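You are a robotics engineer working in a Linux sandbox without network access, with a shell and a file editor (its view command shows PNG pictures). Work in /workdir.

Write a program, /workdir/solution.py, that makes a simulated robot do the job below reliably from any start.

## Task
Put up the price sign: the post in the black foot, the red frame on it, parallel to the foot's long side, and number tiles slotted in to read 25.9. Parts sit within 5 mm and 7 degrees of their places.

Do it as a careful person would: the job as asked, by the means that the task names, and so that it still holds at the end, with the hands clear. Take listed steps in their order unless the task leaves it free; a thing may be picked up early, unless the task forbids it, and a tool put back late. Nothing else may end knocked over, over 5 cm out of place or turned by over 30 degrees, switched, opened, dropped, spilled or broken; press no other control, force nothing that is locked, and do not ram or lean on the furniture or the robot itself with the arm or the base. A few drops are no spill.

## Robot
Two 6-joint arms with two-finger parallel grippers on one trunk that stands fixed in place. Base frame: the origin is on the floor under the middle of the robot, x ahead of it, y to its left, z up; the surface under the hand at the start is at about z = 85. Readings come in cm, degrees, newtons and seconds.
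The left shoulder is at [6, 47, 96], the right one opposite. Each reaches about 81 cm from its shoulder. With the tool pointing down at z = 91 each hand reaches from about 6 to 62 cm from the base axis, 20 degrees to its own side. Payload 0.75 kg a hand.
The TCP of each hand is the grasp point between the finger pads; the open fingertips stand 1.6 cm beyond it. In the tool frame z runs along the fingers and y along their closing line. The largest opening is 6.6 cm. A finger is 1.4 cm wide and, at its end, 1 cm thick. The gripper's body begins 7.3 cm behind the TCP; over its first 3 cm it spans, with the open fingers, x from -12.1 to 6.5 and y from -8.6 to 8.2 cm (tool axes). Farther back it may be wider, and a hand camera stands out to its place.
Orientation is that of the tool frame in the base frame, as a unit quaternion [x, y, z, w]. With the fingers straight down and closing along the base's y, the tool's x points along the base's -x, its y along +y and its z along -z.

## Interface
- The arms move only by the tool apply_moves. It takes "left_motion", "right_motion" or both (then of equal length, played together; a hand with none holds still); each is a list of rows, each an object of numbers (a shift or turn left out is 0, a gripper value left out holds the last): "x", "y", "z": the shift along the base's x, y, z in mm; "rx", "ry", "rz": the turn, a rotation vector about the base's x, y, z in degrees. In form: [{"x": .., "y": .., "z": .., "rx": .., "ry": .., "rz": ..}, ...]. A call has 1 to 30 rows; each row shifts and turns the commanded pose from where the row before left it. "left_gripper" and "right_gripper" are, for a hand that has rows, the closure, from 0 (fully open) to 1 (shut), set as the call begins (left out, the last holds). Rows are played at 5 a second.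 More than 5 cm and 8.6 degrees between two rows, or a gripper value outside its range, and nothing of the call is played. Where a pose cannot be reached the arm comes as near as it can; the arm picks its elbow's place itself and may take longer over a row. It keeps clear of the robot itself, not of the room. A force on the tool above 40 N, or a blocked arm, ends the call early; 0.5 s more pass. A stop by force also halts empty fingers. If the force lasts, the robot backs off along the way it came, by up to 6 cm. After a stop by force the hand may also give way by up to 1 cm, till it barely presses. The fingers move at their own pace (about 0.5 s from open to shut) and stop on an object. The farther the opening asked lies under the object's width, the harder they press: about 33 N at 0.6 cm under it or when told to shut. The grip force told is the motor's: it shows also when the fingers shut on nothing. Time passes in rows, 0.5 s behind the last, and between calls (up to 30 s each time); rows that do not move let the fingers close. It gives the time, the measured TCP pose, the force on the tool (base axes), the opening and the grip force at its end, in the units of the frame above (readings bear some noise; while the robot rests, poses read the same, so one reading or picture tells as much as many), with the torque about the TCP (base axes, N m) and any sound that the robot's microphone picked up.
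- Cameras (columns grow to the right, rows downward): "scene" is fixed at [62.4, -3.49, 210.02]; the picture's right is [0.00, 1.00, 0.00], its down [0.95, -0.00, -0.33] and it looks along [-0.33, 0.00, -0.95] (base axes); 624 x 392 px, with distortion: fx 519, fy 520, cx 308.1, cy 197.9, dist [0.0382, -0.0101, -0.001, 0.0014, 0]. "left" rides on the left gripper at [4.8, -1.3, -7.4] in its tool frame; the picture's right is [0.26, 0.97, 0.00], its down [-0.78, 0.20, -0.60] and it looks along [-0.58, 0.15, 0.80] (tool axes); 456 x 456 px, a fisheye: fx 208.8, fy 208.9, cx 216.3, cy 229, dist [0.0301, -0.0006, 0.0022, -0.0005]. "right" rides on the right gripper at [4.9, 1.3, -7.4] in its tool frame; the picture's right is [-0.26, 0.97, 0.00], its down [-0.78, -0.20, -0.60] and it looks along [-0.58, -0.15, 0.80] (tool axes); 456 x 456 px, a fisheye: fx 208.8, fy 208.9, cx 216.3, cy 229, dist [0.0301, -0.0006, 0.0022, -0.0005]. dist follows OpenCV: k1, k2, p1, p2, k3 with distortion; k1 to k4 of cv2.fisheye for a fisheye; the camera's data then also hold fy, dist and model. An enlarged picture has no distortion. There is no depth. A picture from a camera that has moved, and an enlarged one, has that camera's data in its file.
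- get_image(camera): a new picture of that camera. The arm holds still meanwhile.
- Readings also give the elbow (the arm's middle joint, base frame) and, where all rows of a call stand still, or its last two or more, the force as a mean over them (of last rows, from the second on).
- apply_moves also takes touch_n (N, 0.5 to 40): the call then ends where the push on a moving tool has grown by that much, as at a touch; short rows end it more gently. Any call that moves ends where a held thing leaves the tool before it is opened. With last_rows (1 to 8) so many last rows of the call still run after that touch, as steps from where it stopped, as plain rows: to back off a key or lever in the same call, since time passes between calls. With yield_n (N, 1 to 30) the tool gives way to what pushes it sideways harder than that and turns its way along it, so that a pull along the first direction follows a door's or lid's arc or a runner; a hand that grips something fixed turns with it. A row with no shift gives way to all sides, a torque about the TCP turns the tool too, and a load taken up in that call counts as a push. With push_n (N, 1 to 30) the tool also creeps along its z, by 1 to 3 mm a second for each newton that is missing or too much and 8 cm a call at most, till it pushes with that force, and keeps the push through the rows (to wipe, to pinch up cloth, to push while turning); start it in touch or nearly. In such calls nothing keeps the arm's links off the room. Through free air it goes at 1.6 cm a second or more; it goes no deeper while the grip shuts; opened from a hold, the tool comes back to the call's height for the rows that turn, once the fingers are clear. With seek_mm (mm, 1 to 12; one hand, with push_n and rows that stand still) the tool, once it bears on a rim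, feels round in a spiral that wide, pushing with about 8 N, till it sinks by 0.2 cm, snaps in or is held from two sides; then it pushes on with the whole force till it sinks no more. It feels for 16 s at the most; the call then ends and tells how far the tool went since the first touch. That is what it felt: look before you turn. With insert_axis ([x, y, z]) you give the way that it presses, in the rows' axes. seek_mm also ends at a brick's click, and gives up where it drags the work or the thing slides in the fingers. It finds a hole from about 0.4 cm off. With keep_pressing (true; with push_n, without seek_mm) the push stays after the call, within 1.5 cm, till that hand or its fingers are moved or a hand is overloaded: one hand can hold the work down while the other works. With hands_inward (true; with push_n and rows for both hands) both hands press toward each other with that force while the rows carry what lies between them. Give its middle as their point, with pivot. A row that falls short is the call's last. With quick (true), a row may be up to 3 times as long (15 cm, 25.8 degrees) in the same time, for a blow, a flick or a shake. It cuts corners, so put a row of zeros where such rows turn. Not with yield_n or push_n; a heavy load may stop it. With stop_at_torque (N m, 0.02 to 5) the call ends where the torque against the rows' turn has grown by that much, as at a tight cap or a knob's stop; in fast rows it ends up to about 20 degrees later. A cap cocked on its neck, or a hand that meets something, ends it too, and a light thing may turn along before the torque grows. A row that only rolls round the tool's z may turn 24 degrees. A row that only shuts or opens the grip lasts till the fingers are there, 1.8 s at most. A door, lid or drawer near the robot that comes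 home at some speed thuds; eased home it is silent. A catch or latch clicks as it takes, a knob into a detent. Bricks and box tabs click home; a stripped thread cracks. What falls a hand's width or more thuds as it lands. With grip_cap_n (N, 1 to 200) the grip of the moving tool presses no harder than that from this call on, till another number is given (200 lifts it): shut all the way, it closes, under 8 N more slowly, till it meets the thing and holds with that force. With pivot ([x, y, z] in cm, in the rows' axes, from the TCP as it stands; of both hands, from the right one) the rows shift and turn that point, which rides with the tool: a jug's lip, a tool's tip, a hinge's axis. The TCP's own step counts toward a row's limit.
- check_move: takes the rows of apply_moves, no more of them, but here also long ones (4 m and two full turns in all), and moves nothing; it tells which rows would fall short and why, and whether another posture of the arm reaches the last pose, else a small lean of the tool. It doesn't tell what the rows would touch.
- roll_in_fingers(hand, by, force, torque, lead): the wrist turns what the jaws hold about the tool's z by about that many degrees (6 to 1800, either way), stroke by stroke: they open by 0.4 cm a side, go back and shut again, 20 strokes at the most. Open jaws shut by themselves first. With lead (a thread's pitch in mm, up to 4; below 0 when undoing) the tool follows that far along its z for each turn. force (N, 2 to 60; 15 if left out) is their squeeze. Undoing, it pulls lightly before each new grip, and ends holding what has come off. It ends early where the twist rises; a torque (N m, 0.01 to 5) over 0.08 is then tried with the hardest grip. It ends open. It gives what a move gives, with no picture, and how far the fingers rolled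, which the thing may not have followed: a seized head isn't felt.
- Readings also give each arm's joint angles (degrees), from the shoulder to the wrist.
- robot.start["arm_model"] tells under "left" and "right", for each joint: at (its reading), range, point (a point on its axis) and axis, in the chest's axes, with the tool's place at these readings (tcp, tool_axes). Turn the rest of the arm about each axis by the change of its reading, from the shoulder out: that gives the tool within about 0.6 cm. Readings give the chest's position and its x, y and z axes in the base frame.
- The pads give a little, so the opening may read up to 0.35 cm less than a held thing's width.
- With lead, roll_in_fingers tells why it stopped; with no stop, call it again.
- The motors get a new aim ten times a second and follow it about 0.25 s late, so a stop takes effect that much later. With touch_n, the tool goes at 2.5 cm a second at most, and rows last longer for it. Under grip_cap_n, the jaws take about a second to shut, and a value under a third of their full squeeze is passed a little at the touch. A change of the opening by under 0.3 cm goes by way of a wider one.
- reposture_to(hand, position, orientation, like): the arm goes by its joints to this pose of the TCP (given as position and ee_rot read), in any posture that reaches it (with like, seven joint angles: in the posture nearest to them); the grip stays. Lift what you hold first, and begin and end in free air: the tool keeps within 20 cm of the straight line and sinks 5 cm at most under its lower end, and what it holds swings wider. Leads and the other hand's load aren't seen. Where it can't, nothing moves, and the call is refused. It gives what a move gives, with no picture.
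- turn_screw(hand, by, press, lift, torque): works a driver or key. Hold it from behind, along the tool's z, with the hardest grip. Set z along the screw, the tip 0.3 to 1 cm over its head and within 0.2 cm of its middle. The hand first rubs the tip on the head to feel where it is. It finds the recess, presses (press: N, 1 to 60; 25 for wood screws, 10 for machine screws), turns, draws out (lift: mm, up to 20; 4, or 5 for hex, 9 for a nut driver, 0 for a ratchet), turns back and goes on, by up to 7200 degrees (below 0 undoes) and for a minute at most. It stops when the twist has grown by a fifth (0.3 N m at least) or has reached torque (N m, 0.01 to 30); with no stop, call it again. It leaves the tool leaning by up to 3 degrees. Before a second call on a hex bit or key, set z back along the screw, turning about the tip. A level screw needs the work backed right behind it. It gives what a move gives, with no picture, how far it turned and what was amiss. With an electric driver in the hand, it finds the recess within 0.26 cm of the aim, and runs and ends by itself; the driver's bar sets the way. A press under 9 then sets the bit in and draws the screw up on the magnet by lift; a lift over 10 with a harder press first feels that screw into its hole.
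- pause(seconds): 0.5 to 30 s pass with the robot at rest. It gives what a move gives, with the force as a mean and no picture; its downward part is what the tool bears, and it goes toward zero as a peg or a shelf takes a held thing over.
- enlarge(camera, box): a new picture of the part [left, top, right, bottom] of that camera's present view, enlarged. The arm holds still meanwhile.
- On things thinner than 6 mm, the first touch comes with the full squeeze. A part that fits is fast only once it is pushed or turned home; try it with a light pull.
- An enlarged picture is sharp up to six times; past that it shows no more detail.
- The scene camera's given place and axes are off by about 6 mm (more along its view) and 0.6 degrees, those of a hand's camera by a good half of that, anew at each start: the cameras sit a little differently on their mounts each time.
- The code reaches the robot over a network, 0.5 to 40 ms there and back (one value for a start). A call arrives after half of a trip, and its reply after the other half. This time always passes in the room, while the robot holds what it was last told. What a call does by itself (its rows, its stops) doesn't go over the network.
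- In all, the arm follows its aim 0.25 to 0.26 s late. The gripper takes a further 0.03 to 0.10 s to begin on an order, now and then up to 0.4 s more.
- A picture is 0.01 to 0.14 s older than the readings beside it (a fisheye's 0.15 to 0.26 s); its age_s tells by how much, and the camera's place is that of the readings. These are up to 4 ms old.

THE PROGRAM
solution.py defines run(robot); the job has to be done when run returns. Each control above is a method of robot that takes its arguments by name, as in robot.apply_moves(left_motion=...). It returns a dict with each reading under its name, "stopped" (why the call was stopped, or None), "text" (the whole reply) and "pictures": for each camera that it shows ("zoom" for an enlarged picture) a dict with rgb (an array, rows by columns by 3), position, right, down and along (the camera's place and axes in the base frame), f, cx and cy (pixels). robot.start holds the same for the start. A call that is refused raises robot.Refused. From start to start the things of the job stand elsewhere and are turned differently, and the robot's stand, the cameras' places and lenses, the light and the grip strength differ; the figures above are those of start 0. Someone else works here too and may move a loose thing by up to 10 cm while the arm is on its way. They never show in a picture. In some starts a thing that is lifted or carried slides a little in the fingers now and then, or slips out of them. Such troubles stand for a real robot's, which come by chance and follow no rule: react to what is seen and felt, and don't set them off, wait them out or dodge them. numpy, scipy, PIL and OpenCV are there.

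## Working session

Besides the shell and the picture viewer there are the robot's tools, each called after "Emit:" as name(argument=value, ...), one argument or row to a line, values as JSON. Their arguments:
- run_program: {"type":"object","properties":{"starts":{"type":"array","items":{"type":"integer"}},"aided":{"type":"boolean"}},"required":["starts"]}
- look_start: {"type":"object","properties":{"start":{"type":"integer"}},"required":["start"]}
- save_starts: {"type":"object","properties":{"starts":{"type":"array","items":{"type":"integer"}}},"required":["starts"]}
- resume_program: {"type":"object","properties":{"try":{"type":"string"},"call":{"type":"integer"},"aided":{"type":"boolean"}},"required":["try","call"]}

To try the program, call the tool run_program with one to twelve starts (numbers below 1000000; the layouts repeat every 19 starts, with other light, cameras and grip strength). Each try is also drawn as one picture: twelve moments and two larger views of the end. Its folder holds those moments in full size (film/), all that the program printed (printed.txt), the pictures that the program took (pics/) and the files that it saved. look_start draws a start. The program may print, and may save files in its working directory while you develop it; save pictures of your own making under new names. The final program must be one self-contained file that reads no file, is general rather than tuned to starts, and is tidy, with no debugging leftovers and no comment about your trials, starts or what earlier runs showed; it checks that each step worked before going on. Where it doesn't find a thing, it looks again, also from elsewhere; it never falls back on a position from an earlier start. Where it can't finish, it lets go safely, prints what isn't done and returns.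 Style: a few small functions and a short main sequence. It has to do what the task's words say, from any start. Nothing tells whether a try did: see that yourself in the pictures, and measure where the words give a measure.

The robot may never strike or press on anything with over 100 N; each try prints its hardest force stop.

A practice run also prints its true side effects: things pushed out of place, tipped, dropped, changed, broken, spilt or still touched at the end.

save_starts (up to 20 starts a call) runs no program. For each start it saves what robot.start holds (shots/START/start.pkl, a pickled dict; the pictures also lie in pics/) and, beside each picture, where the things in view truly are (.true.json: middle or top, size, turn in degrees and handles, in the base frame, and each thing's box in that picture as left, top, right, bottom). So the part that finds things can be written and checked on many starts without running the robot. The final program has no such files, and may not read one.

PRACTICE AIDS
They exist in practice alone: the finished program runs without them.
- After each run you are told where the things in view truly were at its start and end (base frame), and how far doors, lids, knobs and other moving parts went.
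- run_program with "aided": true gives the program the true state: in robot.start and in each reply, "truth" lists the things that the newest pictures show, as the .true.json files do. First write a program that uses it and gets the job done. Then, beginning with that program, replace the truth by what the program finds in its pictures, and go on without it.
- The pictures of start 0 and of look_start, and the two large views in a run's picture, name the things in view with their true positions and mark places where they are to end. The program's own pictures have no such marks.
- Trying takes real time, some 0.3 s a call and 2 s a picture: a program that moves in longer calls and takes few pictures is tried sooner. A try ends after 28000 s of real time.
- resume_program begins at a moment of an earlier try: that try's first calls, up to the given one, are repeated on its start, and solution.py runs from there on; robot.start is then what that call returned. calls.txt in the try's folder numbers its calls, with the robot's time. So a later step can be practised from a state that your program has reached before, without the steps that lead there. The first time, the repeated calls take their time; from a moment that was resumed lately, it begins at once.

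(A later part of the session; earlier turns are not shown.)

```bash
cd /workdir && wc -l src/* && cat src/d_arm.py
```

```text
  149 src/a_geometry.py
   67 src/b_parts.py
  234 src/c_vision.py
  254 src/d_arm.py
   91 src/e_find.py
  174 src/f_bench.py
  202 src/g_plan.py
  277 src/h_job.py
 1448 total


# ---------------------------------------------------------------- the arms

UPPER_ARM, FOREARM, WRIST_TO_TCP, FULL_OPENING = 30.58, 30.0, 20.0, 6.6
LIMITS = np.array([[-170, -80, 18, -171, 5, -171], [170, 79, 160, 171, 121, 171]])
FRICTION = np.array([0.3, 0.65, 0.4, 0.2, 0.25, 0.3])  # degrees by which friction holds each joint back
ERRORS = np.array([1.2, 0.6, 0.6, 3.5, 2, 2.5] + [0.7, 0.7, 0.3] + [0.2, 0.2, 0.3, 0.4, 0.4, 0.4])  # joints, base, tool
SCATTER = np.array([0.3, 0.3, 0.3, 0.6, 0.6, 0.6])  # what those errors leave unexplained
EASE = (1, 0.8, 0.6, 0.42, 0.28, 0.17, 0.09, 0.04, 0.01, 0, 0)
TRAVEL_HEIGHT = 107.5


class Trouble(Exception):
    """A step did not work."""


def tool(heading, tilt):
    """Fingers down, raised by tilt towards the heading; the camera is on the side that they point away from."""
    return turn(z=heading) @ turn(y=180 - tilt)


def forward(joints):
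    """The tool's pose from the shoulder, for swing, lean and elbow, then the wrist's roll, bend and spin."""
    swing, lean, elbow, roll, bend, spin = joints
    return (turn(z=swing) @ turn(y=lean) @ shift(z=UPPER_ARM) @ turn(y=elbow) @ shift(z=FOREARM)
            @ turn(z=roll) @ turn(y=bend) @ turn(z=spin) @ shift(z=WRIST_TO_TCP))


def wrist_of(poses):
    return poses[..., :3, 3] - WRIST_TO_TCP * poses[..., :3, 2]


def backward(poses, least_elbow=0.0):
    """The joint angles for one or many tool poses from the shoulder; the arm points at what is too far for it."""
    x, y, z = wrist_of(poses).T
    cosine = (x * x + y * y + z * z - UPPER_ARM ** 2 - FOREARM ** 2) / (2 * UPPER_ARM * FOREARM)
    elbow = np.arccos(np.clip(cosine, -1, np.cos(np.radians(least_elbow))))
    lean = np.arctan2(np.hypot(x, y), z) - np.arctan2(FOREARM * np.sin(elbow), UPPER_ARM + FOREARM * np.cos(elbow))
    swing = np.arctan2(y, x)
    m = Rotation.from_euler("ZY", np.stack([swing, lean + elbow], -1)).inv().as_matrix() @ poses[..., :3, :3]
    return np.degrees(np.stack([swing, lean, elbow, np.arctan2(m[..., 1, 2], m[..., 0, 2]),
                                np.arccos(np.clip(m[..., 2, 2], -1, 1)), np.arctan2(m[..., 2, 1], -m[..., 2, 0])], -1))


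def finger_poses(opening):
    return [shift(x=0.3) @ turn(z=angle) @ shift(y=max(opening, 0.0) / 2) for angle in (0, 180)]


def misfit(pose, goal):
    """How far a pose is from a goal, in cm; height counts less, and a degree as 0.05 cm."""
    return np.linalg.norm(np.r_[(pose - goal)[:3, 3] * [1, 1, 0.3], 0.05 * to_vector(inverse(goal) @ pose)[3:]])


def camera_pose(data):
    pose = shift(*data["position"])
    pose[:3, :3] = Rotation.from_matrix(np.array([data["right"], data["down"], data["along"]]).T).as_matrix()
    return pose


def zoom_box(picture, points):
    """The box of a whole picture whose enlargement shows the points."""
    local = apply(inverse(picture.camera.world), points)
    flat = np.clip(local[:, :2] / np.maximum(local[:, 2:], 0.1), -1.7, 1.7)
    half = max(np.ptp(flat, axis=0).max() / 2, picture.size[0] / picture.focal[0] / 12)
    middle = (flat.min(axis=0) + flat.max(axis=0)) / 2
    pixels = picture.project(np.array([[*(middle + half * np.array(signs)), 1]
                                       for signs in itertools.product((-1, 1), (-1, 1))]))
    low = np.clip([pixels[:2, 0].max(), pixels[::2, 1].max()], 0, picture.size - 30)
    high = np.clip([pixels[2:, 0].min(), pixels[1::2, 1].min()], low + 30, picture.size)
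    return [int(value) for value in (*low, *high)]


class Camera(Body):
    """A camera whose place, on its parent, can be corrected by fitting."""

    def __init__(self, robot, name, parent=None):
        super().__init__(name, pose=camera_pose(robot.start["pictures"][name]))
        self.ride_on(parent)
        self.robot, self.first = robot, Picture(robot.start["pictures"][name], self)

    def whole(self):
        return Picture(self.robot.get_image(camera=self.name)["pictures"][self.name], self)

    def zoom(self, points):
        return Picture(self.robot.enlarge(camera=self.name, box=zoom_box(self.first, points))["pictures"]["zoom"], self)


class Arm:
    """An arm that learns the errors of its readings.

    model is the tool as the joints and the learnt errors give it, hand is the tool as the camera last found it,
    and grip carries what is held.
    """

    def __init__(self, robot, side):
        self.robot, self.side = robot, side
        self.shoulder = shift(6, 47 if side == "left" else -47, 96)
        self.errors, self.covariance = np.zeros(len(ERRORS)), np.diag(ERRORS ** 2)
        self.model = Body("model")
        self.hand = Body("hand", PALM, self.model, home=np.eye(4))
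        self.grip = Body("grip", None, self.hand)
        self.fingers = [Body("finger", FINGER, self.hand) for _ in range(2)]
        self.bodies, self.held, self.width = [self.hand, *self.fingers], None, 0.0
        self.read(robot.start)
        self.aims, self.way = self.joints, np.zeros(6)
        self.camera = Camera(robot, side, self.hand)

    def read(self, reply):
        pose = shift(*reply[self.side + "_position"])
        pose[:3, :3] = Rotation.from_quat(reply[self.side + "_ee_rot"]).as_matrix()
        self.joints, self.opening = backward(inverse(self.shoulder) @ pose), reply[self.side + "_gripper_width"]
        self.model.pose = self.pose_at(self.joints, self.errors)
        for finger, finger_pose in zip(self.fingers, finger_poses(self.opening)):
            finger.pose = finger_pose

    def pose_at(self, joints, errors):
        return shift(*errors[6:9]) @ self.shoulder @ forward(joints + errors[:6]) @ from_vector(errors[9:])

    def from_shoulder(self, poses):
        return (inverse(shift(*self.errors[6:9]) @ self.shoulder) @ np.asarray(poses)
                @ inverse(from_vector(self.errors[9:]) @ self.hand.pose))

    def joints_for(self, poses):
        return backward(self.from_shoulder(poses), LIMITS[0, 2] + 4) - self.errors[:6]

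    def slopes(self):
        """How the hand moves, in its own axes, with each of the errors."""
        return np.array([to_vector(inverse(self.model.pose) @ self.pose_at(self.joints, self.errors + nudge)) / 0.01
                         for nudge in 0.01 * np.eye(len(ERRORS))]).T

    def doubt(self):
        """The covariance of the hand's pose, in its own axes."""
        slopes = self.slopes()
        return slopes @ self.covariance @ slopes.T + np.diag(SCATTER ** 2)

    def learn(self):
        """Put what the camera has found, if it has looked, down to the errors (a Kalman step)."""
        miss, slopes = to_vector(self.hand.pose), self.slopes()
        if miss.any():
            gain = self.covariance @ slopes.T @ inverse(self.doubt())
            self.errors = self.errors + gain @ miss
            self.covariance = self.covariance - gain @ slopes @ self.covariance
            self.model.pose, self.hand.pose = self.pose_at(self.joints, self.errors), np.eye(4)

    def strain(self, poses):
        """0 for hand poses that are easy, 1 at the edge of what the arm does well."""
        span = np.linalg.norm(wrist_of(self.from_shoulder(poses)), axis=-1)
        swing, lean, _, roll, bend, spin = self.joints_for(poses).T
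        return np.max([0 * span, (span - 50) / 8.3, (32 - span) / 10, (lean - 60) / 17, (35 - bend) / 20,
                       (bend - 100) / 18.5, (np.abs(roll) - 110) / 55, (np.abs(spin) - 130) / 35,
                       (np.abs(swing) - 75) / 20], axis=0)

    def play(self, path, stride=4.0):
        """Lead the joints' aims along a path and let the arm come to rest."""
        rows = []
        for aims in np.clip(path, *LIMITS):
            start, end = forward(self.aims), forward(aims)
            step = np.r_[(end - start)[:3, 3], to_vector(end @ inverse(start))[3:]]
            count = int(max(np.linalg.norm(step[:3]) / stride, np.linalg.norm(step[3:]) / 8)) + 1
            row = np.r_[10 * step[:3], step[3:]] / count
            rows += [dict(zip(("x", "y", "z", "rx", "ry", "rz"), row.tolist()))] * count
            self.aims, self.way = aims, np.clip(self.way + wrap(aims - self.aims) / FRICTION, -1, 1)
        rows += [{"x": 0.0}] * 2
        for first in range(0, len(rows), 30):
            if reason := self.send(motion=rows[first:first + 30]):
                raise Trouble(f"the {self.side} arm stopped: {reason}")

    def send(self, **orders):
        """Give the arm its orders; tell why it stopped, if it did."""
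        reply = self.robot.apply_moves(**{f"{self.side}_{name}": order for name, order in orders.items()})
        self.read(reply)
        reason = reply["stopped"] or ("out of reach" if "out of reach" in reply["text"] else None)
        if reason:
            self.aims = self.joints
        return reason

    def rest(self):
        self.read(self.robot.pause(seconds=0.5))

    def set_opening(self, opening):
        self.send(motion=[{"x": 0.0}] * 3, gripper=float(np.clip(1 - opening / FULL_OPENING, 0, 1)))

    def raised(self, joints):
        """The joint angles that lift hand and load clear of everything, drawn in as far as the reach asks."""
        corners = apply(inverse(self.hand.world), corners_of(self.bodies + ([self.held] if self.held else [])))
        for _ in range(2):
            pose = self.pose_at(joints, self.errors) @ self.hand.pose
            pose = shift(z=max(0.0, TRAVEL_HEIGHT - apply(pose, corners)[:, 2].min())) @ pose
            wrist = wrist_of(self.from_shoulder(pose))
            excess = max(0.0, np.hypot(*wrist[:2]) - np.sqrt(max(58.5 ** 2 - wrist[2] ** 2, 400)))
            change = wrap(self.joints_for(shift(*(-excess * unit(wrist[:2]))) @ pose) - joints)
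            joints = np.clip(joints + change, LIMITS[0] + 2, LIMITS[1] - 2)
        return joints

    def route(self, goal):
        """The joint angles along a way to the goal that leads over everything, with the wrist going straight."""
        ends = self.raised(self.joints), self.raised(self.joints_for(goal))
        way = np.linspace(*ends, int(np.abs(ends[1] - ends[0]).max() / 5) + 2)
        for joints, wrist in zip(way, np.linspace(*(wrist_of(forward(end)) for end in ends), len(way))):
            joints[:3] = backward(shift(*wrist) @ shift(z=WRIST_TO_TCP))[:3]
        return [*map(self.raised, way), self.joints_for(goal)]

    def travel(self, goal):
        self.learn()
        self.play(self.route(goal), stride=2.0 if self.held else 4.0)

    def lead(self, way):
        """By how much the joints' aims have to lead them once they move the given way."""
        return wrap(self.aims - self.joints) + (way - self.way) * FRICTION

    def come_down(self, goal, rise=1.0, within=0.2, tries=8):
        """Come down on a goal nearby from rise above it, again and again till it is met.

        Each joint takes a run-up the same way, so friction holds it back alike and a miss can be added to its aim.
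        """
        path = self.joints_for([shift(z=rise * part) @ goal for part in EASE])
        way = np.where(wrap(path[-1] - path[0]) < 0, -1, 1)
        run_up = [path[0] - part * way * (2 * FRICTION + 0.4) for part in (1, 1, 0.6, 0.3)]
        lead, gap = self.lead(way), np.inf
        for _ in range(tries):
            self.lift(max(0.0, goal[2, 3] + rise - self.hand.world[2, 3]), stride=1.0)
            self.play(np.vstack([run_up, path]) + lead, stride=2.0)
            if misfit(self.hand.world, goal) < within:
                break
            last, gap = gap, np.linalg.norm((self.hand.world - goal)[:3, 3])
            if (self.hand.world - goal)[2, 3] > 1.5 or gap > max(0.7, 0.7 * last):
                raise Trouble(f"something is in the way of the {self.side} hand")
            lead += 0.8 * wrap(path[-1] - self.joints)

    def follow(self, poses):
        """Lead the hand from where it is through the poses; joints that turn back first take up their friction."""
        path = self.joints_for([self.hand.world, *poses])
        change = wrap(path[:3][-1] - path[0])
        self.play(path + self.lead(np.where(np.abs(change) > 0.1, np.sign(change), self.way)))

    def lift(self, height, stride=0.5):
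        """Move the hand straight up, or down."""
        count = int(np.ceil(abs(height) / stride))
        if count:
            self.follow([shift(z=height * (k + 1) / count) @ self.hand.world for k in range(count)])

    def sink(self, height):
        """Lower the hand till something stops it, about height below, and take the pressure off; tell what is left."""
        floor, lag = self.hand.world[2, 3] - height, 0.0
        while height > -0.6 and lag < 1.8:
            step, start = np.clip(height + 0.1, 0.4, 1.2), height
            self.lift(-step, stride=0.25)
            height = self.hand.world[2, 3] - floor
            lag += step - (start - height)
            if start - height < 0.15 and (lag > 0.8 or height < 0.3):
                break
        self.play([backward(shift(z=max(lag, 0.0)) @ forward(self.aims))])
        return height
```

```bash
cd /workdir && cat src/h_job.py
```

```text
# ---------------------------------------------------------------- the steps

TRIES = 6
NUDGES = 1.3 * np.array([(0, 0), (0, 1), (0, -1), (1, 0), (-1, 0)])


def get_bearings(bench):
    """Let each arm learn its camera's place and its own errors from a first look at the foot."""
    for arm in bench.arms:
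        go_and_see(bench, [arm], bench.foot.world[:3, 3], [bearing((bench.foot.world - arm.shoulder)[:3, 3])], [30])
        calibrate(arm)
        look(bench, arm, bench.foot, corners_of([bench.foot], 2))
        park(arm)


def read_tiles(bench):
    """Find the tiles that bear the price's digits; tiles that show none are taken to face the other way."""
    holder = bench.holder
    try:
        arm = go_and_see(bench, bench.arms, apply(holder.world, [1.9, 0, 5]), [yaw_of(holder.world) + 90], [35])
        picture = look(bench, arm, holder, corners_of(bench.tiles, 1))
        scores = np.array([[resemblance(picture, tile, digit) for tile in bench.tiles] for digit in PRICE])
        if scores.max(axis=1).min() < 0.75 or len(set(scores.argmax(axis=1))) < len(PRICE):
            raise Trouble("the digits cannot be read")
    except Trouble:
        holder.pose = turned_round(holder) if bench.setbacks % 2 else holder.pose
        raise
    bench.digits = [bench.tiles[index] for index in scores.argmax(axis=1)]
    park(arm)


def find_front(bench):
    """Tell the frame's front, which bears the yellow currency sign, from its back."""
    frame = bench.frame
    yaw = yaw_of(frame.world)
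    arm = go_and_see(bench, bench.arms, apply(frame.world, [0, 0, 4]), [yaw + 90, yaw - 90], [35, 45])
    for frame.pose in (frame.pose, turned_round(frame)):
        front_seen = apply(inverse(frame.world), arm.camera.world[:3, 3])[1] < 0
        with contextlib.suppress(Trouble):
            if shows_yen(look(bench, arm, frame, corners_of([frame], 1)), frame) == front_seen:
                return park(arm)
    raise Trouble("the frame's front is not made out")


def take_hold(bench, arm, part, grasp):
    """Come down on a part, looking twice on the way, and grip it."""
    park(bench.other(arm))
    arm.width = width_of(part, grasp)
    arm.set_opening(arm.width + 2.2)
    focus = around((part.world @ grasp)[:3, 3] - [0, 0, 2], 4.5)
    arm.travel(shift(z=4) @ part.world @ grasp @ shift(z=-8))
    look(bench, arm, part.root, focus)
    arm.come_down(shift(z=3.5) @ part.world @ grasp, within=0.5)
    expected = arm.hand.pose
    look(bench, arm, part.root, focus)
    if misfit(arm.hand.pose, expected) > 0.6:
        arm.hand.pose = expected
        raise Trouble(f"the {part.root.name} has moved")
    arm.come_down(shift(z=0.8 * lies(part)) @ part.world @ grasp, rise=3)
    if lies(part):
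        arm.sink((arm.hand.world - part.world @ grasp)[2, 3])
    arm.set_opening(0)
    if abs(arm.opening - arm.width + 0.1) > 0.25:
        arm.set_opening(arm.width + 2.2)
        raise Trouble(f"the fingers missed the {part.name}")
    arm.grip.pose = arm.grip.home = in_plane(inverse(arm.hand.world) @ part.world @ grasp)
    arm.held, part.parent, part.pose, part.home = part, arm.grip, inverse(grasp), None


def release(arm, seat):
    """Let go of the held part on its seat and draw the fingers off it."""
    part, arm.held = arm.held, None
    arm.set_opening(arm.width + (1.5 if seat.parent else 3))
    seat.take(part)
    if abs(arm.hand.world[2, 1]) > 0.5:
        arm.follow([arm.hand.world @ shift(z=-0.5 * step) for step in range(1, 8)])
    arm.lift(3.5)


def hand_for(arm, pose):
    """The pose of the hand that brings what it holds to the given pose."""
    return pose @ inverse(arm.held.world) @ arm.hand.world


def press_home(arm, seat):
    """Lower the held part till something stops it; tell how far above the seat it is."""
    return arm.sink((arm.held.world - seat.world)[2, 3])


def line_up(bench, arm, seat):
    """Bring the held part close over its seat, till a look bears out where it is thought to be."""
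    for _ in range(3):
        arm.come_down(hand_for(arm, seat.above(1.2)), rise=2, within=0.25)
        expected = inverse(seat.world) @ arm.held.world
        look_at_load(bench, arm, seat)
        if misfit(inverse(seat.world) @ arm.held.world, expected) < 3 * seat.slack:
            break


def insert(bench, arm, seat):
    """Put the held part into its seat while the other hand's camera watches from the side."""
    arm.travel(hand_for(arm, seat.above(3.5)))
    heading = bearing(arm.hand.world[:3, :3] @ [-0.3, 0, 1])
    go_and_see(bench, [bench.other(arm)], seat.above(1)[:3, 3], [heading + 90, heading - 90], [50, 60, 40])
    look_at_load(bench, arm, seat)
    for nudge in NUDGES:
        line_up(bench, arm, seat)
        arm.come_down(hand_for(arm, seat.above(0.45) @ shift(*nudge * seat.slack)), rise=2, within=seat.slack)
        if press_home(arm, seat) < 0.4 * seat.depth:
            return release(arm, seat)
        arm.lift((seat.above(2) - arm.held.world)[2, 3])
    raise Trouble(f"the {arm.held.name} does not go in")


def set_down(arm, seat):
    """Lower the held part onto its seat by feel alone."""
    arm.travel(hand_for(arm, seat.above(3)))
    arm.come_down(hand_for(arm, seat.above(1)), within=0.3)
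    press_home(arm, seat)
    release(arm, seat)


def drag(arm, seat):
    """Slide the held part over the bench, bearing some of its weight; a second pull makes up for the arm's give."""
    lead = arm.aims - arm.joints
    try:
        for count, height in ((24, 0.4), (6, 0.0)):
            arm.follow([hand_for(arm, shift(z=height) @ between(arm.held.world, seat.world, share))
                        for share in np.linspace(0, 1, count)])
        arm.play([arm.joints + lead])
    finally:
        release(arm, seat)


def is_seated(bench, arm, part):
    """Whether the arm's camera shows the part on its seat; if it stands proud, it keeps the pose that is seen."""
    try:
        picture = look(bench, arm, part.root, corners_of([part], 1.5))
    except Trouble:
        return False
    share = best_fit([picture], [part], {part: [0.1, 0.1, 1.5, 1, 0.5, 1]}, bench.bodies, tries=3)
    if (part.pose - part.home)[2, 3] < 0.45:
        part.pose = part.home
    return share > 0.72


def deliver(bench, arm, seat):
    """Bring the held part to the seat, and see that it is there."""
    part = arm.held
    if part is bench.foot:
        return drag(arm, seat)
    if seat.parent is None:
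        return set_down(arm, seat)
    insert(bench, arm, seat)
    if not (is_seated(bench, bench.other(arm), part) and part.pose is part.home):
        part.parent = NOWHERE
        raise Trouble(f"the {part.name} is not seen in its place")
    park(bench.other(arm))


def transfer(bench, part, seats):
    """Take a part up and bring it to one of the seats."""
    _, arm, grasp, seat = choose_grasp(bench, part, seats)
    bench.errand = seats, Seat(part.parent, part.pose, 1.8 * bool(part.parent), 0.15)
    take_hold(bench, arm, part, grasp)
    if part is not bench.foot:
        arm.lift(7.5)
    deliver(bench, arm, seat)


def arrange(bench):
    """Move frame and foot on the bench till the arms can build the sign."""
    for _ in range(4):
        moves = plan_sign(bench)
        if not moves:
            return
        for part, place in moves:
            transfer(bench, part, [Seat(None, place)])
            survey(bench)


def add_part(bench):
    """Put the next part into the sign, once the parts stand so that the arms can finish it."""
    if bench.on(bench.frame) == [bench.frame] and rehearse(bench, [], 1.2 * TOO_HARD) == np.inf:
        bench.frame.home = None
    if not bench.in_place(bench.frame):
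        arrange(bench)
    if part := next_part(bench):
        transfer(bench, part, seats_of(bench, part))


def track_down(bench, part):
    """Find a lost part: where it was going, where it came from, or anywhere on the bench."""
    seats, source = bench.errand
    try:
        for seat in (seats[0], source):
            if seat.parent:
                seat.take(part)
                yaw = yaw_of(seat.world)
                arm = go_and_see(bench, bench.arms, seat.above(1)[:3, 3], [yaw + 90, yaw - 90], [50, 40])
                seated = is_seated(bench, arm, part)
                park(arm)
                if seated:
                    part.home = part.home if part.pose is part.home else None
                    return
        if part.shape not in LYING:
            raise Trouble(f"the {part.name} is lost")
        part.parent, part.pose, part.home = None, source.world, None
        if not find(bench, bench.scene.whole(), part):
            search(bench, part)
    except Trouble:
        part.parent = NOWHERE
        raise


def recover(bench):
    """After a setback: see how things stand, and free the hands, onward if the grasp still suits, else back."""
    for arm in bench.arms:
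        arm.rest()
        if arm.held and arm.opening < arm.width - 0.25:
            arm.held.parent, arm.held = NOWHERE, None
        if not arm.held:
            arm.set_opening(max(arm.opening, 2))
    survey(bench)
    for part in bench.on(NOWHERE):
        track_down(bench, part)
    for arm in bench.arms:
        if arm.held:
            seats, source = bench.errand
            grasp = inverse(arm.held.world) @ arm.hand.world
            seats = [seat for seat in seats if bench.setbacks % 3 and seat.parent
                     and arm.strain(seat.above(2) @ grasp) < 1.1 and fits(bench, arm.held, seat.world, grasp)]
            deliver(bench, arm, min(seats, key=lambda seat: arm.strain(seat.world @ grasp), default=source))


def persist(bench, step):
    """Take a step; if it does not work, recover and take it again."""
    for bench.setbacks in range(TRIES):
        try:
            if bench.setbacks:
                recover(bench)
            return step(bench)
        except Trouble as trouble:
            print("Setback:", trouble)
    raise Trouble("too many setbacks")


def withdraw(bench):
    """Put back what a hand still holds, bring both hands aside, and say what is not done."""
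    for arm in bench.arms:
        with contextlib.suppress(Trouble):
            if arm.held:
                set_down(arm, bench.errand[1])
        with contextlib.suppress(Trouble):
            if arm.held:
                press_home(arm, bench.errand[1])
                release(arm, bench.errand[1])
            park(arm)
    placed = [bench.in_place(part) for part in (bench.post, bench.frame, *bench.digits)]
    for name, done in itertools.zip_longest(["post", "frame", *(f"tile {digit}" for digit in PRICE)], placed):
        if not done:
            print(f"Not done: the {name} is not in its place")


def run(robot):
    bench = Bench(robot)
    try:
        for step in (survey, get_bearings, find_front, read_tiles):
            persist(bench, step)
        while next_part(bench):
            persist(bench, add_part)
    except (Trouble, robot.Refused) as trouble:
        print("Giving up:", trouble)
    finally:
        withdraw(bench)
```

```bash
cd /workdir && cat src/a_geometry.py src/b_parts.py src/c_vision.py
```

```text
"""Put up the price sign: the post in the foot, the frame on the post, then the tiles that read 25.9.

The parts are found by fitting their shapes to the edges in the pictures. One hand carries a part while the other
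hand's camera watches it over its seat; every step is checked by a look and taken again if it did not work.
"""
import contextlib
import itertools

import cv2
import numpy as np
from scipy.linalg import block_diag
from scipy.spatial import ConvexHull
from scipy.spatial.transform import Rotation


# ---------------------------------------------------------------- poses (4 x 4 matrices, cm and degrees)

def shift(x=0.0, y=0.0, z=0.0):
    pose = np.eye(4)
    pose[:3, 3] = x, y, z
    return pose


def turn(x=0.0, y=0.0, z=0.0):
    """The pose of a rotation vector."""
    pose = np.eye(4)
    pose[:3, :3] = cv2.Rodrigues(np.radians([x, y, z]))[0]
    return pose


def from_vector(vector):
    return shift(*vector[:3]) @ turn(*vector[3:])


def to_vector(pose):
    return np.r_[pose[:3, 3], Rotation.from_matrix(pose[:3, :3]).as_rotvec(degrees=True)]


def inverse(pose):
    return np.linalg.inv(pose)


def apply(pose, points):
    return np.asarray(points, float) @ pose[:3, :3].T + pose[:3, 3]


def wrap(angle):
    return (angle + 180.0) % 360.0 - 180.0


def bearing(vector):
    return np.degrees(np.arctan2(vector[1], vector[0]))


def yaw_of(pose):
    return bearing(pose[:3, 0])


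def unit(vectors):
    return vectors / (np.linalg.norm(vectors, axis=-1, keepdims=True) + 1e-12)


# ---------------------------------------------------------------- shapes

class Shape:
    """A union of convex solids, with its faces' planes and with points along its edges.

    colour is the way in which the logarithm of its red, green and blue differs from what lies round it.
    The rough solids take up room and hide things, but their edges are not looked for.
    """

    def __init__(self, solids, colour, rough=(), creases=True):
        self.colour, self.creases = np.array(colour, float), creases
        self.solids = [np.array(corners, float) for corners in [*solids, *rough]]
        self.corners = np.vstack(self.solids)
        self.planes = np.tile([0.0, 0.0, 1.0, -1e3], (len(self.solids), 12, 1))
        samples, first = [], 0
        for index, corners in enumerate(self.solids):
            planes = ConvexHull(corners).equations
            planes = planes[np.unique(planes.round(4) + 0.0, axis=0, return_index=True)[1]]
            self.planes[index, :len(planes)] = planes
            on = np.abs(corners @ planes[:, :3].T + planes[:, 3]) < 1e-3
            for a, b in itertools.combinations(range(len(corners)), 2):
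                length = np.linalg.norm(corners[a] - corners[b])
                if index < len(solids) and (on[a] & on[b]).sum() >= 2 and length > 0.05:
                    count = int(np.ceil(length / 0.15))
                    samples += [(first + a, first + b, (k + 0.5) / count) for k in range(count)]
            first += len(corners)
        self.a, self.b, self.share = (np.array(column) for column in zip(*samples))
        span = self.corners[self.b] - self.corners[self.a]
        self.points = self.corners[self.a] + self.share[:, None] * span
        self.tangents = unit(span)


def block(x, y, z, bevel=(0, 0, 0, 0), rise=0.0):
    """A box over the ranges x, y, z; over the last rise its four sides lean in by bevel."""
    corners = list(itertools.product(x, y, (z[0], z[1] - rise)))
    if rise:
        corners += itertools.product((x[0] + bevel[0], x[1] - bevel[1]), (y[0] + bevel[2], y[1] - bevel[3]), [z[1]])
    return corners


def socket(x, y, inner, outer, z, mouth, rise):
    """Four walls round a hole at x, y (half sizes inner and outer) that widens by mouth over the last rise."""
    rings = [(inner, z[0]), (outer, z[0]), (inner, z[1] - rise), (np.add(inner, mouth), z[1]), (outer, z[1])]
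    signs = [(1, 1), (-1, 1), (-1, -1), (1, -1), (1, 1)]
    return [[(x + sx * half[0], y + sy * half[1], height) for half, height in rings for sx, sy in signs[k:k + 2]]
            for k in range(4)]


class Body:
    """A shape (or a bare frame of reference) that rides on its parent; home, if set, is its likeliest pose."""

    def __init__(self, name, shape=None, parent=None, pose=None, home=None):
        self.name, self.shape, self.parent, self.home = name, shape, parent, home
        self.pose = np.eye(4) if pose is None else pose

    @property
    def world(self):
        return self.pose if self.parent is None else self.parent.world @ self.pose

    @property
    def root(self):
        return self if self.parent is None else self.parent.root

    def ride_on(self, parent):
        self.pose = self.world if parent is None else inverse(parent.world) @ self.world
        self.parent = parent

    def rides_on(self, bodies):
        return self in bodies or (self.parent is not None and self.parent.rides_on(bodies))


def poses_of(bodies):
    return {body: (body.parent, body.pose, body.home) for body in bodies}


def restore(poses):
    for body, state in poses.items():
        body.parent, body.pose, body.home = state


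def corners_of(bodies, margin=0.0):
    corners = np.vstack([apply(body.world, body.shape.corners) for body in bodies])
    return around(corners, margin)


def around(points, margin):
    return (np.atleast_2d(points)[:, None] + margin * np.vstack([np.eye(3), -np.eye(3)])).reshape(-1, 3)


# ---------------------------------------------------------------- the parts (origin under the middle, front towards -y)

BENCH = 85.0
RED, YELLOW, DARK, PLAIN = (1, -1, 0), (0, 1, -1), (-1 / 3, -1 / 3, -1 / 3), (0, 0, 0)
SLOTS = (-3.3, 1.11, 6.21)
POCKETS = [(x, y) for y in (-2.8, 2.8) for x in (-4.3, 1.9, 8.1)]
POST_POCKET = (-9.9, 0.0)


def frame_solids():
    """The bar, the back, and the ribs and front lips between the slots."""
    solids = [block((-8.8, 8.8), (-1.19, 1.19), (0, 3)),
              block((-8.8, 8.8), (0.235, 0.6), (3, 7.7), (0, 0, 0.19, 0), 0.3)]
    ribs, lips = ([-8.8, *(x + end * half for x in SLOTS for end in (-1, 1)), 8.8] for half in (2.04, 1.74))
    for k in range(4):
        solids.append(block(ribs[2 * k:2 * k + 2], (-0.235, 0.235), (3, 7.39),
                            (0.13 * (k > 0), 0.13 * (k < 3), 0, 0), 0.17))
        solids.append(block(lips[2 * k:2 * k + 2], (-0.55, -0.235), (3, 7.39), (0, 0, 0, 0.14), 0.2))
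    return solids


def holder_solids():
    """The plate and the pockets of the tiles and of the post."""
    pockets = [(x, y, 2.5, 0.76) for x, y in POCKETS] + [(*POST_POCKET, 1.38, 1.38)]
    return [block((-11.85, 11.85), (-4.6, 4.6), (0.12, 0.6))] + [
        block((x - a, x + a), (y - b, y + b), (0.6, 2.4)) for x, y, a, b in pockets]


def finger_solid(start, end):
    """The stretch of a finger between two distances from its tip; its pad lies at y = 0."""
    return [(side * x, y, 1.6 - d) for d in (start, end) for side in (-1, 1)
            for x, y in ((0.5 + 0.302 * d, 0.072 * d), (0.475 + 0.194 * d, 0.09 + 0.46 * d))]


FOOT = Shape([block((-6.43, 6.43), (-4.93, 4.93), (0.8, 1.15)),
              *socket(0, 0, (0.88, 0.88), (1.355, 1.355), (1.15, 3.8), 0.475, 0.48)], DARK,
             rough=[block((-6.43, 6.43), (-4.93, 4.93), (0, 0.8))])
POST = Shape([block((-0.8, 0.8), (-0.8, 0.8), (0, 11), (0.15,) * 4, 0.15)], PLAIN)
FRAME = Shape(frame_solids(), RED)
TILE = Shape([block((-2, 2), (-0.2, 0.2), (0, 6.6))], YELLOW)
HOLDER = Shape(holder_solids(), PLAIN)
FINGER = Shape([finger_solid(0, 4)], DARK, creases=False,
               rough=[finger_solid(4, 6), block((-3.2, 3.2), (0.4, 2.5), (-7.3, -4.4))])
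PALM = Shape([block((-12.1, 3.5), (-8.6, 8.6), (-12, -7.3)), block((3, 6.8), (-3.6, 3.6), (-11, -6.4)),
              block((-4.5, 4.5), (-4.5, 4.5), (-24, -12))], DARK)
LYING = {FRAME: shift(0, 1.5, 1.19) @ turn(x=90),  # how the parts rest on the bench once they have fallen over
         POST: shift(-5.5, 0, 0.8) @ turn(z=90) @ turn(x=90)}


def lies(part):
    return part.world[2, 2] < 0.7


def gap_between(one, other):
    """About how far two bodies are apart (below 0 where they overlap)."""
    gap = np.inf
    for a, b in ((one, other), (other, one)):
        points = apply(inverse(b.world) @ a.world, np.vstack([a.shape.corners, a.shape.points[::3]]))
        outside = np.maximum(b.shape.corners.min(axis=0) - points, points - b.shape.corners.max(axis=0)).max(axis=1)
        near = points[outside < outside.min() + 4]
        if outside.min() > 6:
            return outside.min()
        planes = b.shape.planes
        gap = min(gap, (planes[..., :3] @ near.T + planes[..., 3:]).max(axis=1).min())
    return gap


# ---------------------------------------------------------------- fitting shapes to pictures

class Picture:
    """A picture with its lens; camera is the Body whose axes are the picture's right, down and along."""

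    def __init__(self, data, camera):
        self.data, self.camera = data, camera
        self.rgb = np.asarray(data["rgb"])
        self.size = np.array(self.rgb.shape[1::-1])
        self.focal = np.array([data["f"], data.get("fy", data["f"])])
        self.centre = np.array([data["cx"], data["cy"]])

    def project(self, points):
        """Pixels of points that are given in the camera's axes."""
        model, k = self.data.get("model"), self.data.get("dist")
        if model == "fisheye":
            angle = np.arctan2(np.hypot(points[:, 0], points[:, 1]), points[:, 2])
            flat = unit(points[:, :2]) * (angle * np.polyval([*k[::-1], 1], angle ** 2))[:, None]
        else:
            flat = points[:, :2] / np.maximum(points[:, 2:], 1e-3)
            if model == "radial":
                r2 = np.minimum((flat ** 2).sum(axis=1, keepdims=True), 2.0)
                skew = np.array([k[3], k[2]])
                flat = flat * (np.polyval([k[4], k[1], k[0], 1], r2) + 2 * (flat @ skew)[:, None]) + r2 * skew
        return flat * self.focal + self.centre

    def pixels(self, world_points):
        return self.project(apply(inverse(self.camera.world), np.atleast_2d(world_points)))

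    def shows(self, pixels, margin=2):
        inside = ((pixels > margin) & (pixels < self.size - 1 - margin)).all(axis=1)
        if self.data.get("model") == "fisheye":
            inside &= np.linalg.norm(pixels - self.centre, axis=1) < 1.08 * self.focal[0] - margin
        return inside

    def shades(self, pixels, blur=0.0):
        """The logarithm of the colour at an array (rows, columns, 2) of pixels."""
        image = self.rgb.astype(np.float32)
        image = cv2.GaussianBlur(image, (0, 0), blur) if blur > 0.5 else image
        pixels = pixels.astype(np.float32)
        return np.log(8 + cv2.remap(image, pixels[..., 0], pixels[..., 1], cv2.INTER_LINEAR,
                                    borderMode=cv2.BORDER_REPLICATE))


def cast(camera, bodies, rays):
    """Distance, body number (-1 for none) and face normal where rays from the camera first hit."""
    depth, which, normal = np.full(len(rays), np.inf), np.full(len(rays), -1), np.zeros((len(rays), 3))
    for number, body in enumerate(bodies):
        seen_from = inverse(body.world) @ camera.world
        eye, local = seen_from[:3, 3], rays @ seen_from[:3, :3].T
        for corners, planes in zip(body.shape.solids, body.shape.planes):
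            middle = corners.mean(axis=0)
            near = np.flatnonzero(((middle - eye) ** 2).sum() - (local @ (middle - eye)) ** 2
                                  < ((corners - middle) ** 2).sum(axis=1).max())
            slope = local[near] @ planes[:, :3].T + 1e-12
            reach = -(planes[:, :3] @ eye + planes[:, 3]) / slope
            entries = np.where(slope < 0, reach, -np.inf)
            entry = entries.max(axis=1)
            hit = (entry > 0) & (entry < np.where(slope > 0, reach, np.inf).min(axis=1)) & (entry < depth[near])
            depth[near[hit]], which[near[hit]] = entry[hit], number
            normal[near[hit]] = planes[entries[hit].argmax(axis=1), :3]
    return depth, which, normal


class Edges:
    """The edge points of some bodies that a picture should show, given all bodies that may hide them."""

    def __init__(self, picture, bodies, hiding):
        self.picture, self.bodies = picture, bodies
        view = inverse(picture.camera.world)
        parts = [self.candidates(number, view @ body.world) for number, body in enumerate(bodies)]
        owner, index, points, tangents = (np.concatenate(column) for column in zip(*parts))
        across = unit(np.cross(points, tangents))
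        distance = np.linalg.norm(points, axis=1)
        rays, aside = unit(points), across * 0.7 / picture.focal[0]
        everything = bodies + [body for body in hiding if body not in bodies]
        depth, which, normal = (np.split(column, 3) for column in
                                cast(picture.camera, everything, unit(np.vstack([rays, rays - aside, rays + aside]))))
        crease = (normal[1] * normal[2]).sum(axis=1) < 0.95
        gap = np.abs(np.minimum(depth[1], 1e3) - np.minimum(depth[2], 1e3)) > 0.5
        inner = (crease | gap) & np.array([body.shape.creases for body in bodies])[owner]
        keep = ((depth[0] > distance - 0.03) & ((which[1] == owner) | (which[2] == owner))
                & ((which[1] != which[2]) | inner))
        colours = np.array([body.shape.colour for body in everything] + [np.zeros(3)])
        self.owner, self.index = owner[keep], index[keep]
        self.contrast = (colours[which[2]] - colours[which[1]])[keep]
        self.outline = (which[1] != which[2])[keep]
        points, tangents, across = points[keep], tangents[keep], across[keep]
        self.start = picture.project(points)
        self.along = unit(picture.project(points + 0.01 * tangents) - self.start)
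        self.normal = self.along[:, ::-1] * [-1, 1]
        self.normal *= np.sign(((picture.project(points + 0.01 * across) - self.start) * self.normal)
                               .sum(axis=1, keepdims=True))

    def candidates(self, number, pose):
        """A body's edge points within the picture, thinned to about one in six pixels of each edge."""
        shape = self.bodies[number].shape
        points = apply(pose, shape.points)
        pixels = self.picture.project(points)
        index = np.flatnonzero(self.picture.shows(pixels) & (points[:, 2] > 1))
        cell = (pixels[index] // 6) @ [1, 200] + 4e4 * (shape.a[index] * 1e3 + shape.b[index])
        index = index[np.unique(cell, return_index=True)[1]]
        return np.full(len(index), number), index, points[index], shape.tangents[index] @ pose[:3, :3].T

    def offsets(self):
        """How far the edges have moved along their normals since they were sampled, in pixels."""
        view, points = inverse(self.picture.camera.world), np.zeros((len(self.owner), 3))
        for number, body in enumerate(self.bodies):
            own = self.owner == number
            points[own] = apply(view @ body.world, body.shape.points[self.index[own]])
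        return ((self.picture.project(points) - self.start) * self.normal).sum(axis=1)

    def evidence(self, step):
        """For each point, how much the picture looks like its edge at the offsets step * STEPS, 0 to 1."""
        if not len(self.owner):
            return np.zeros((0, len(STEPS)))
        reach = step * np.arange(STEPS[0] - 2, STEPS[-1] + 3)
        line = self.start[:, None] + reach[:, None] * self.normal[:, None]
        shades = np.mean([self.picture.shades(line + k * self.along[:, None], 0.6 * step) for k in (-2, 0, 2)], axis=0)
        change = (shades[:, 4:] + shades[:, 3:-1] - shades[:, 1:-3] - shades[:, :-4]) / 2
        known = np.abs(self.contrast).sum(axis=1) > 0
        signed = np.maximum((change * self.contrast[:, None]).sum(axis=2), 0)
        plain = np.linalg.norm(change, axis=2) * np.where(self.outline | (step < 1), 1.0, 0.3)[:, None]
        strength = np.where(known[:, None], signed, plain)
        visible = self.picture.shows(line[:, 2:-2].reshape(-1, 2), step).reshape(strength.shape)
        return visible * strength / (strength + 0.25)


STEPS = np.arange(-16, 17)


def nearest_peaks(evidence, expected, width):
    """The place (in steps) and strength of each row's best peak near its expected place."""
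    inner = evidence[:, 1:-1]
    peak = (inner > evidence[:, :-2]) & (inner >= evidence[:, 2:])
    best = 1 + (peak * inner ** 2 * np.exp(-0.5 * ((STEPS[1:-1] - expected[:, None]) / width) ** 2)).argmax(axis=1)
    rows = np.arange(len(best))
    before, top, after = (evidence[rows, best + k] for k in (-1, 0, 1))
    fraction = np.clip(0.5 * (after - before) / (2 * top - before - after + 1e-9), -0.5, 0.5)
    return STEPS[best] + fraction, top * peak[rows, best - 1]


def best_guess(evidence, slopes, trials=3000):
    """The change (in units of the priors) that lays most edges on evidence, by narrowing random search."""
    random, centre = np.random.default_rng(0), np.zeros(slopes.shape[1])
    rows = random.permutation(len(slopes))[:400]
    table = np.pad(evidence[rows] ** 2, ((0, 0), (1, 1)))
    for spread in (1.3, 0.5, 0.2):
        guesses = np.vstack([centre, centre + spread * random.normal(size=(trials, len(centre)))])
        columns = np.clip(np.rint(guesses @ slopes[rows].T).astype(int) - STEPS[0] + 1, 0, table.shape[1] - 1)
        score = table[np.arange(len(rows)), columns].mean(axis=1) - 0.002 * (guesses ** 2).sum(axis=1)
        centre = guesses[score.argmax()]
    return centre


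def fit(pictures, bodies, free, hiding=(), search=True, scatter=None):
    """Move the free bodies till the edges of the given bodies lie on those in the pictures.

    free maps a body to the uncertainty of its pose in its own axes: a covariance, or six spreads (0 for what is fixed).
    With scatter (a random generator) the fit starts from anywhere within that uncertainty.
    """
    anchors = {body: body.pose if body.home is None else body.home for body in free}
    basis = block_diag(*(np.linalg.cholesky(d) if np.ndim(d) == 2 else np.diag(d) for d in free.values()))
    basis = basis[:, basis.any(axis=0)]

    def place(state):
        for body, part in zip(free, (basis @ state).reshape(-1, 6)):
            body.pose = anchors[body] @ from_vector(part)

    size = basis.shape[1]
    state = np.linalg.pinv(basis) @ np.concatenate([to_vector(inverse(anchors[body]) @ body.pose) for body in free])
    state, step = state + (scatter.normal(size=size) if scatter else 0), None
    place(state)
    for level in range(6):
        edges = [Edges(picture, bodies, hiding) for picture in pictures]
        slopes = []
        for nudge in 0.01 * np.eye(size):
            place(state + nudge)
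            slopes.append(np.concatenate([edge.offsets() for edge in edges]) / 0.01)
        slopes = np.array(slopes).T
        moving = np.linalg.norm(slopes, axis=1) > 1e-3
        if moving.sum() < 10:
            break
        slopes = slopes[moving]
        last = step is not None and step <= 0.5
        if step is None:
            step = np.clip(np.linalg.norm(slopes, axis=1).mean() / 5, 0.5, 9) if search else 1.5
        else:
            step = max(step / 2.5, 0.5)
        evidence, slopes = np.vstack([edge.evidence(step) for edge in edges])[moving], slopes / step
        change = best_guess(evidence, slopes) if search and level == 0 else np.zeros(size)
        for width in (3.0, 2.5, 2.0, 2.0):
            expected = slopes @ change
            found, strength = nearest_peaks(evidence, expected, width)
            weight = 0.5 * strength ** 2 / (1 + ((found - expected) / (0.6 * width)) ** 2) ** 2
            change = np.linalg.solve((slopes.T * weight) @ slopes + np.eye(size),
                                     (slopes.T * weight) @ found - state)
        state = state + change
        place(state)
        if last:
            break
    place(state)


def agreement(pictures, bodies, hiding=(), inner=False):
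    """The share of the bodies' outlines (and inner edges) that the pictures show where they are thought to be."""
    hits = []
    for picture in pictures:
        edges = Edges(picture, bodies, hiding)
        step = max(0.6, 0.04 * picture.focal[0] / np.linalg.norm((bodies[0].world - picture.camera.world)[:3, 3]))
        found, strength = nearest_peaks(edges.evidence(step), np.zeros(len(edges.owner)), 3.0)
        hits += list(((np.abs(found) < 2.5) & (strength > 0.2))[edges.outline | inner])
    return sum(hits) / max(len(hits), 20)


def best_fit(pictures, bodies, free, hiding, tries=6):
    """Fit from one start after another till the pictures agree well; keep the best and tell its agreement."""
    start, found, random = poses_of(free), [], np.random.default_rng(0)
    for attempt in range(tries):
        restore(start)
        fit(pictures, bodies, free, hiding, search=attempt > 0, scatter=random if attempt > 1 else None)
        found.append((agreement(pictures, bodies, hiding), poses_of(free)))
        if found[-1][0] > 0.95:
            break
    return keep_best(found)


def keep_best(found):
    """Of pairs of an agreement and poses, take up the poses with the best agreement, and tell it."""
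    share, poses = max(found, key=lambda pair: pair[0])
    restore(poses)
    return share
```

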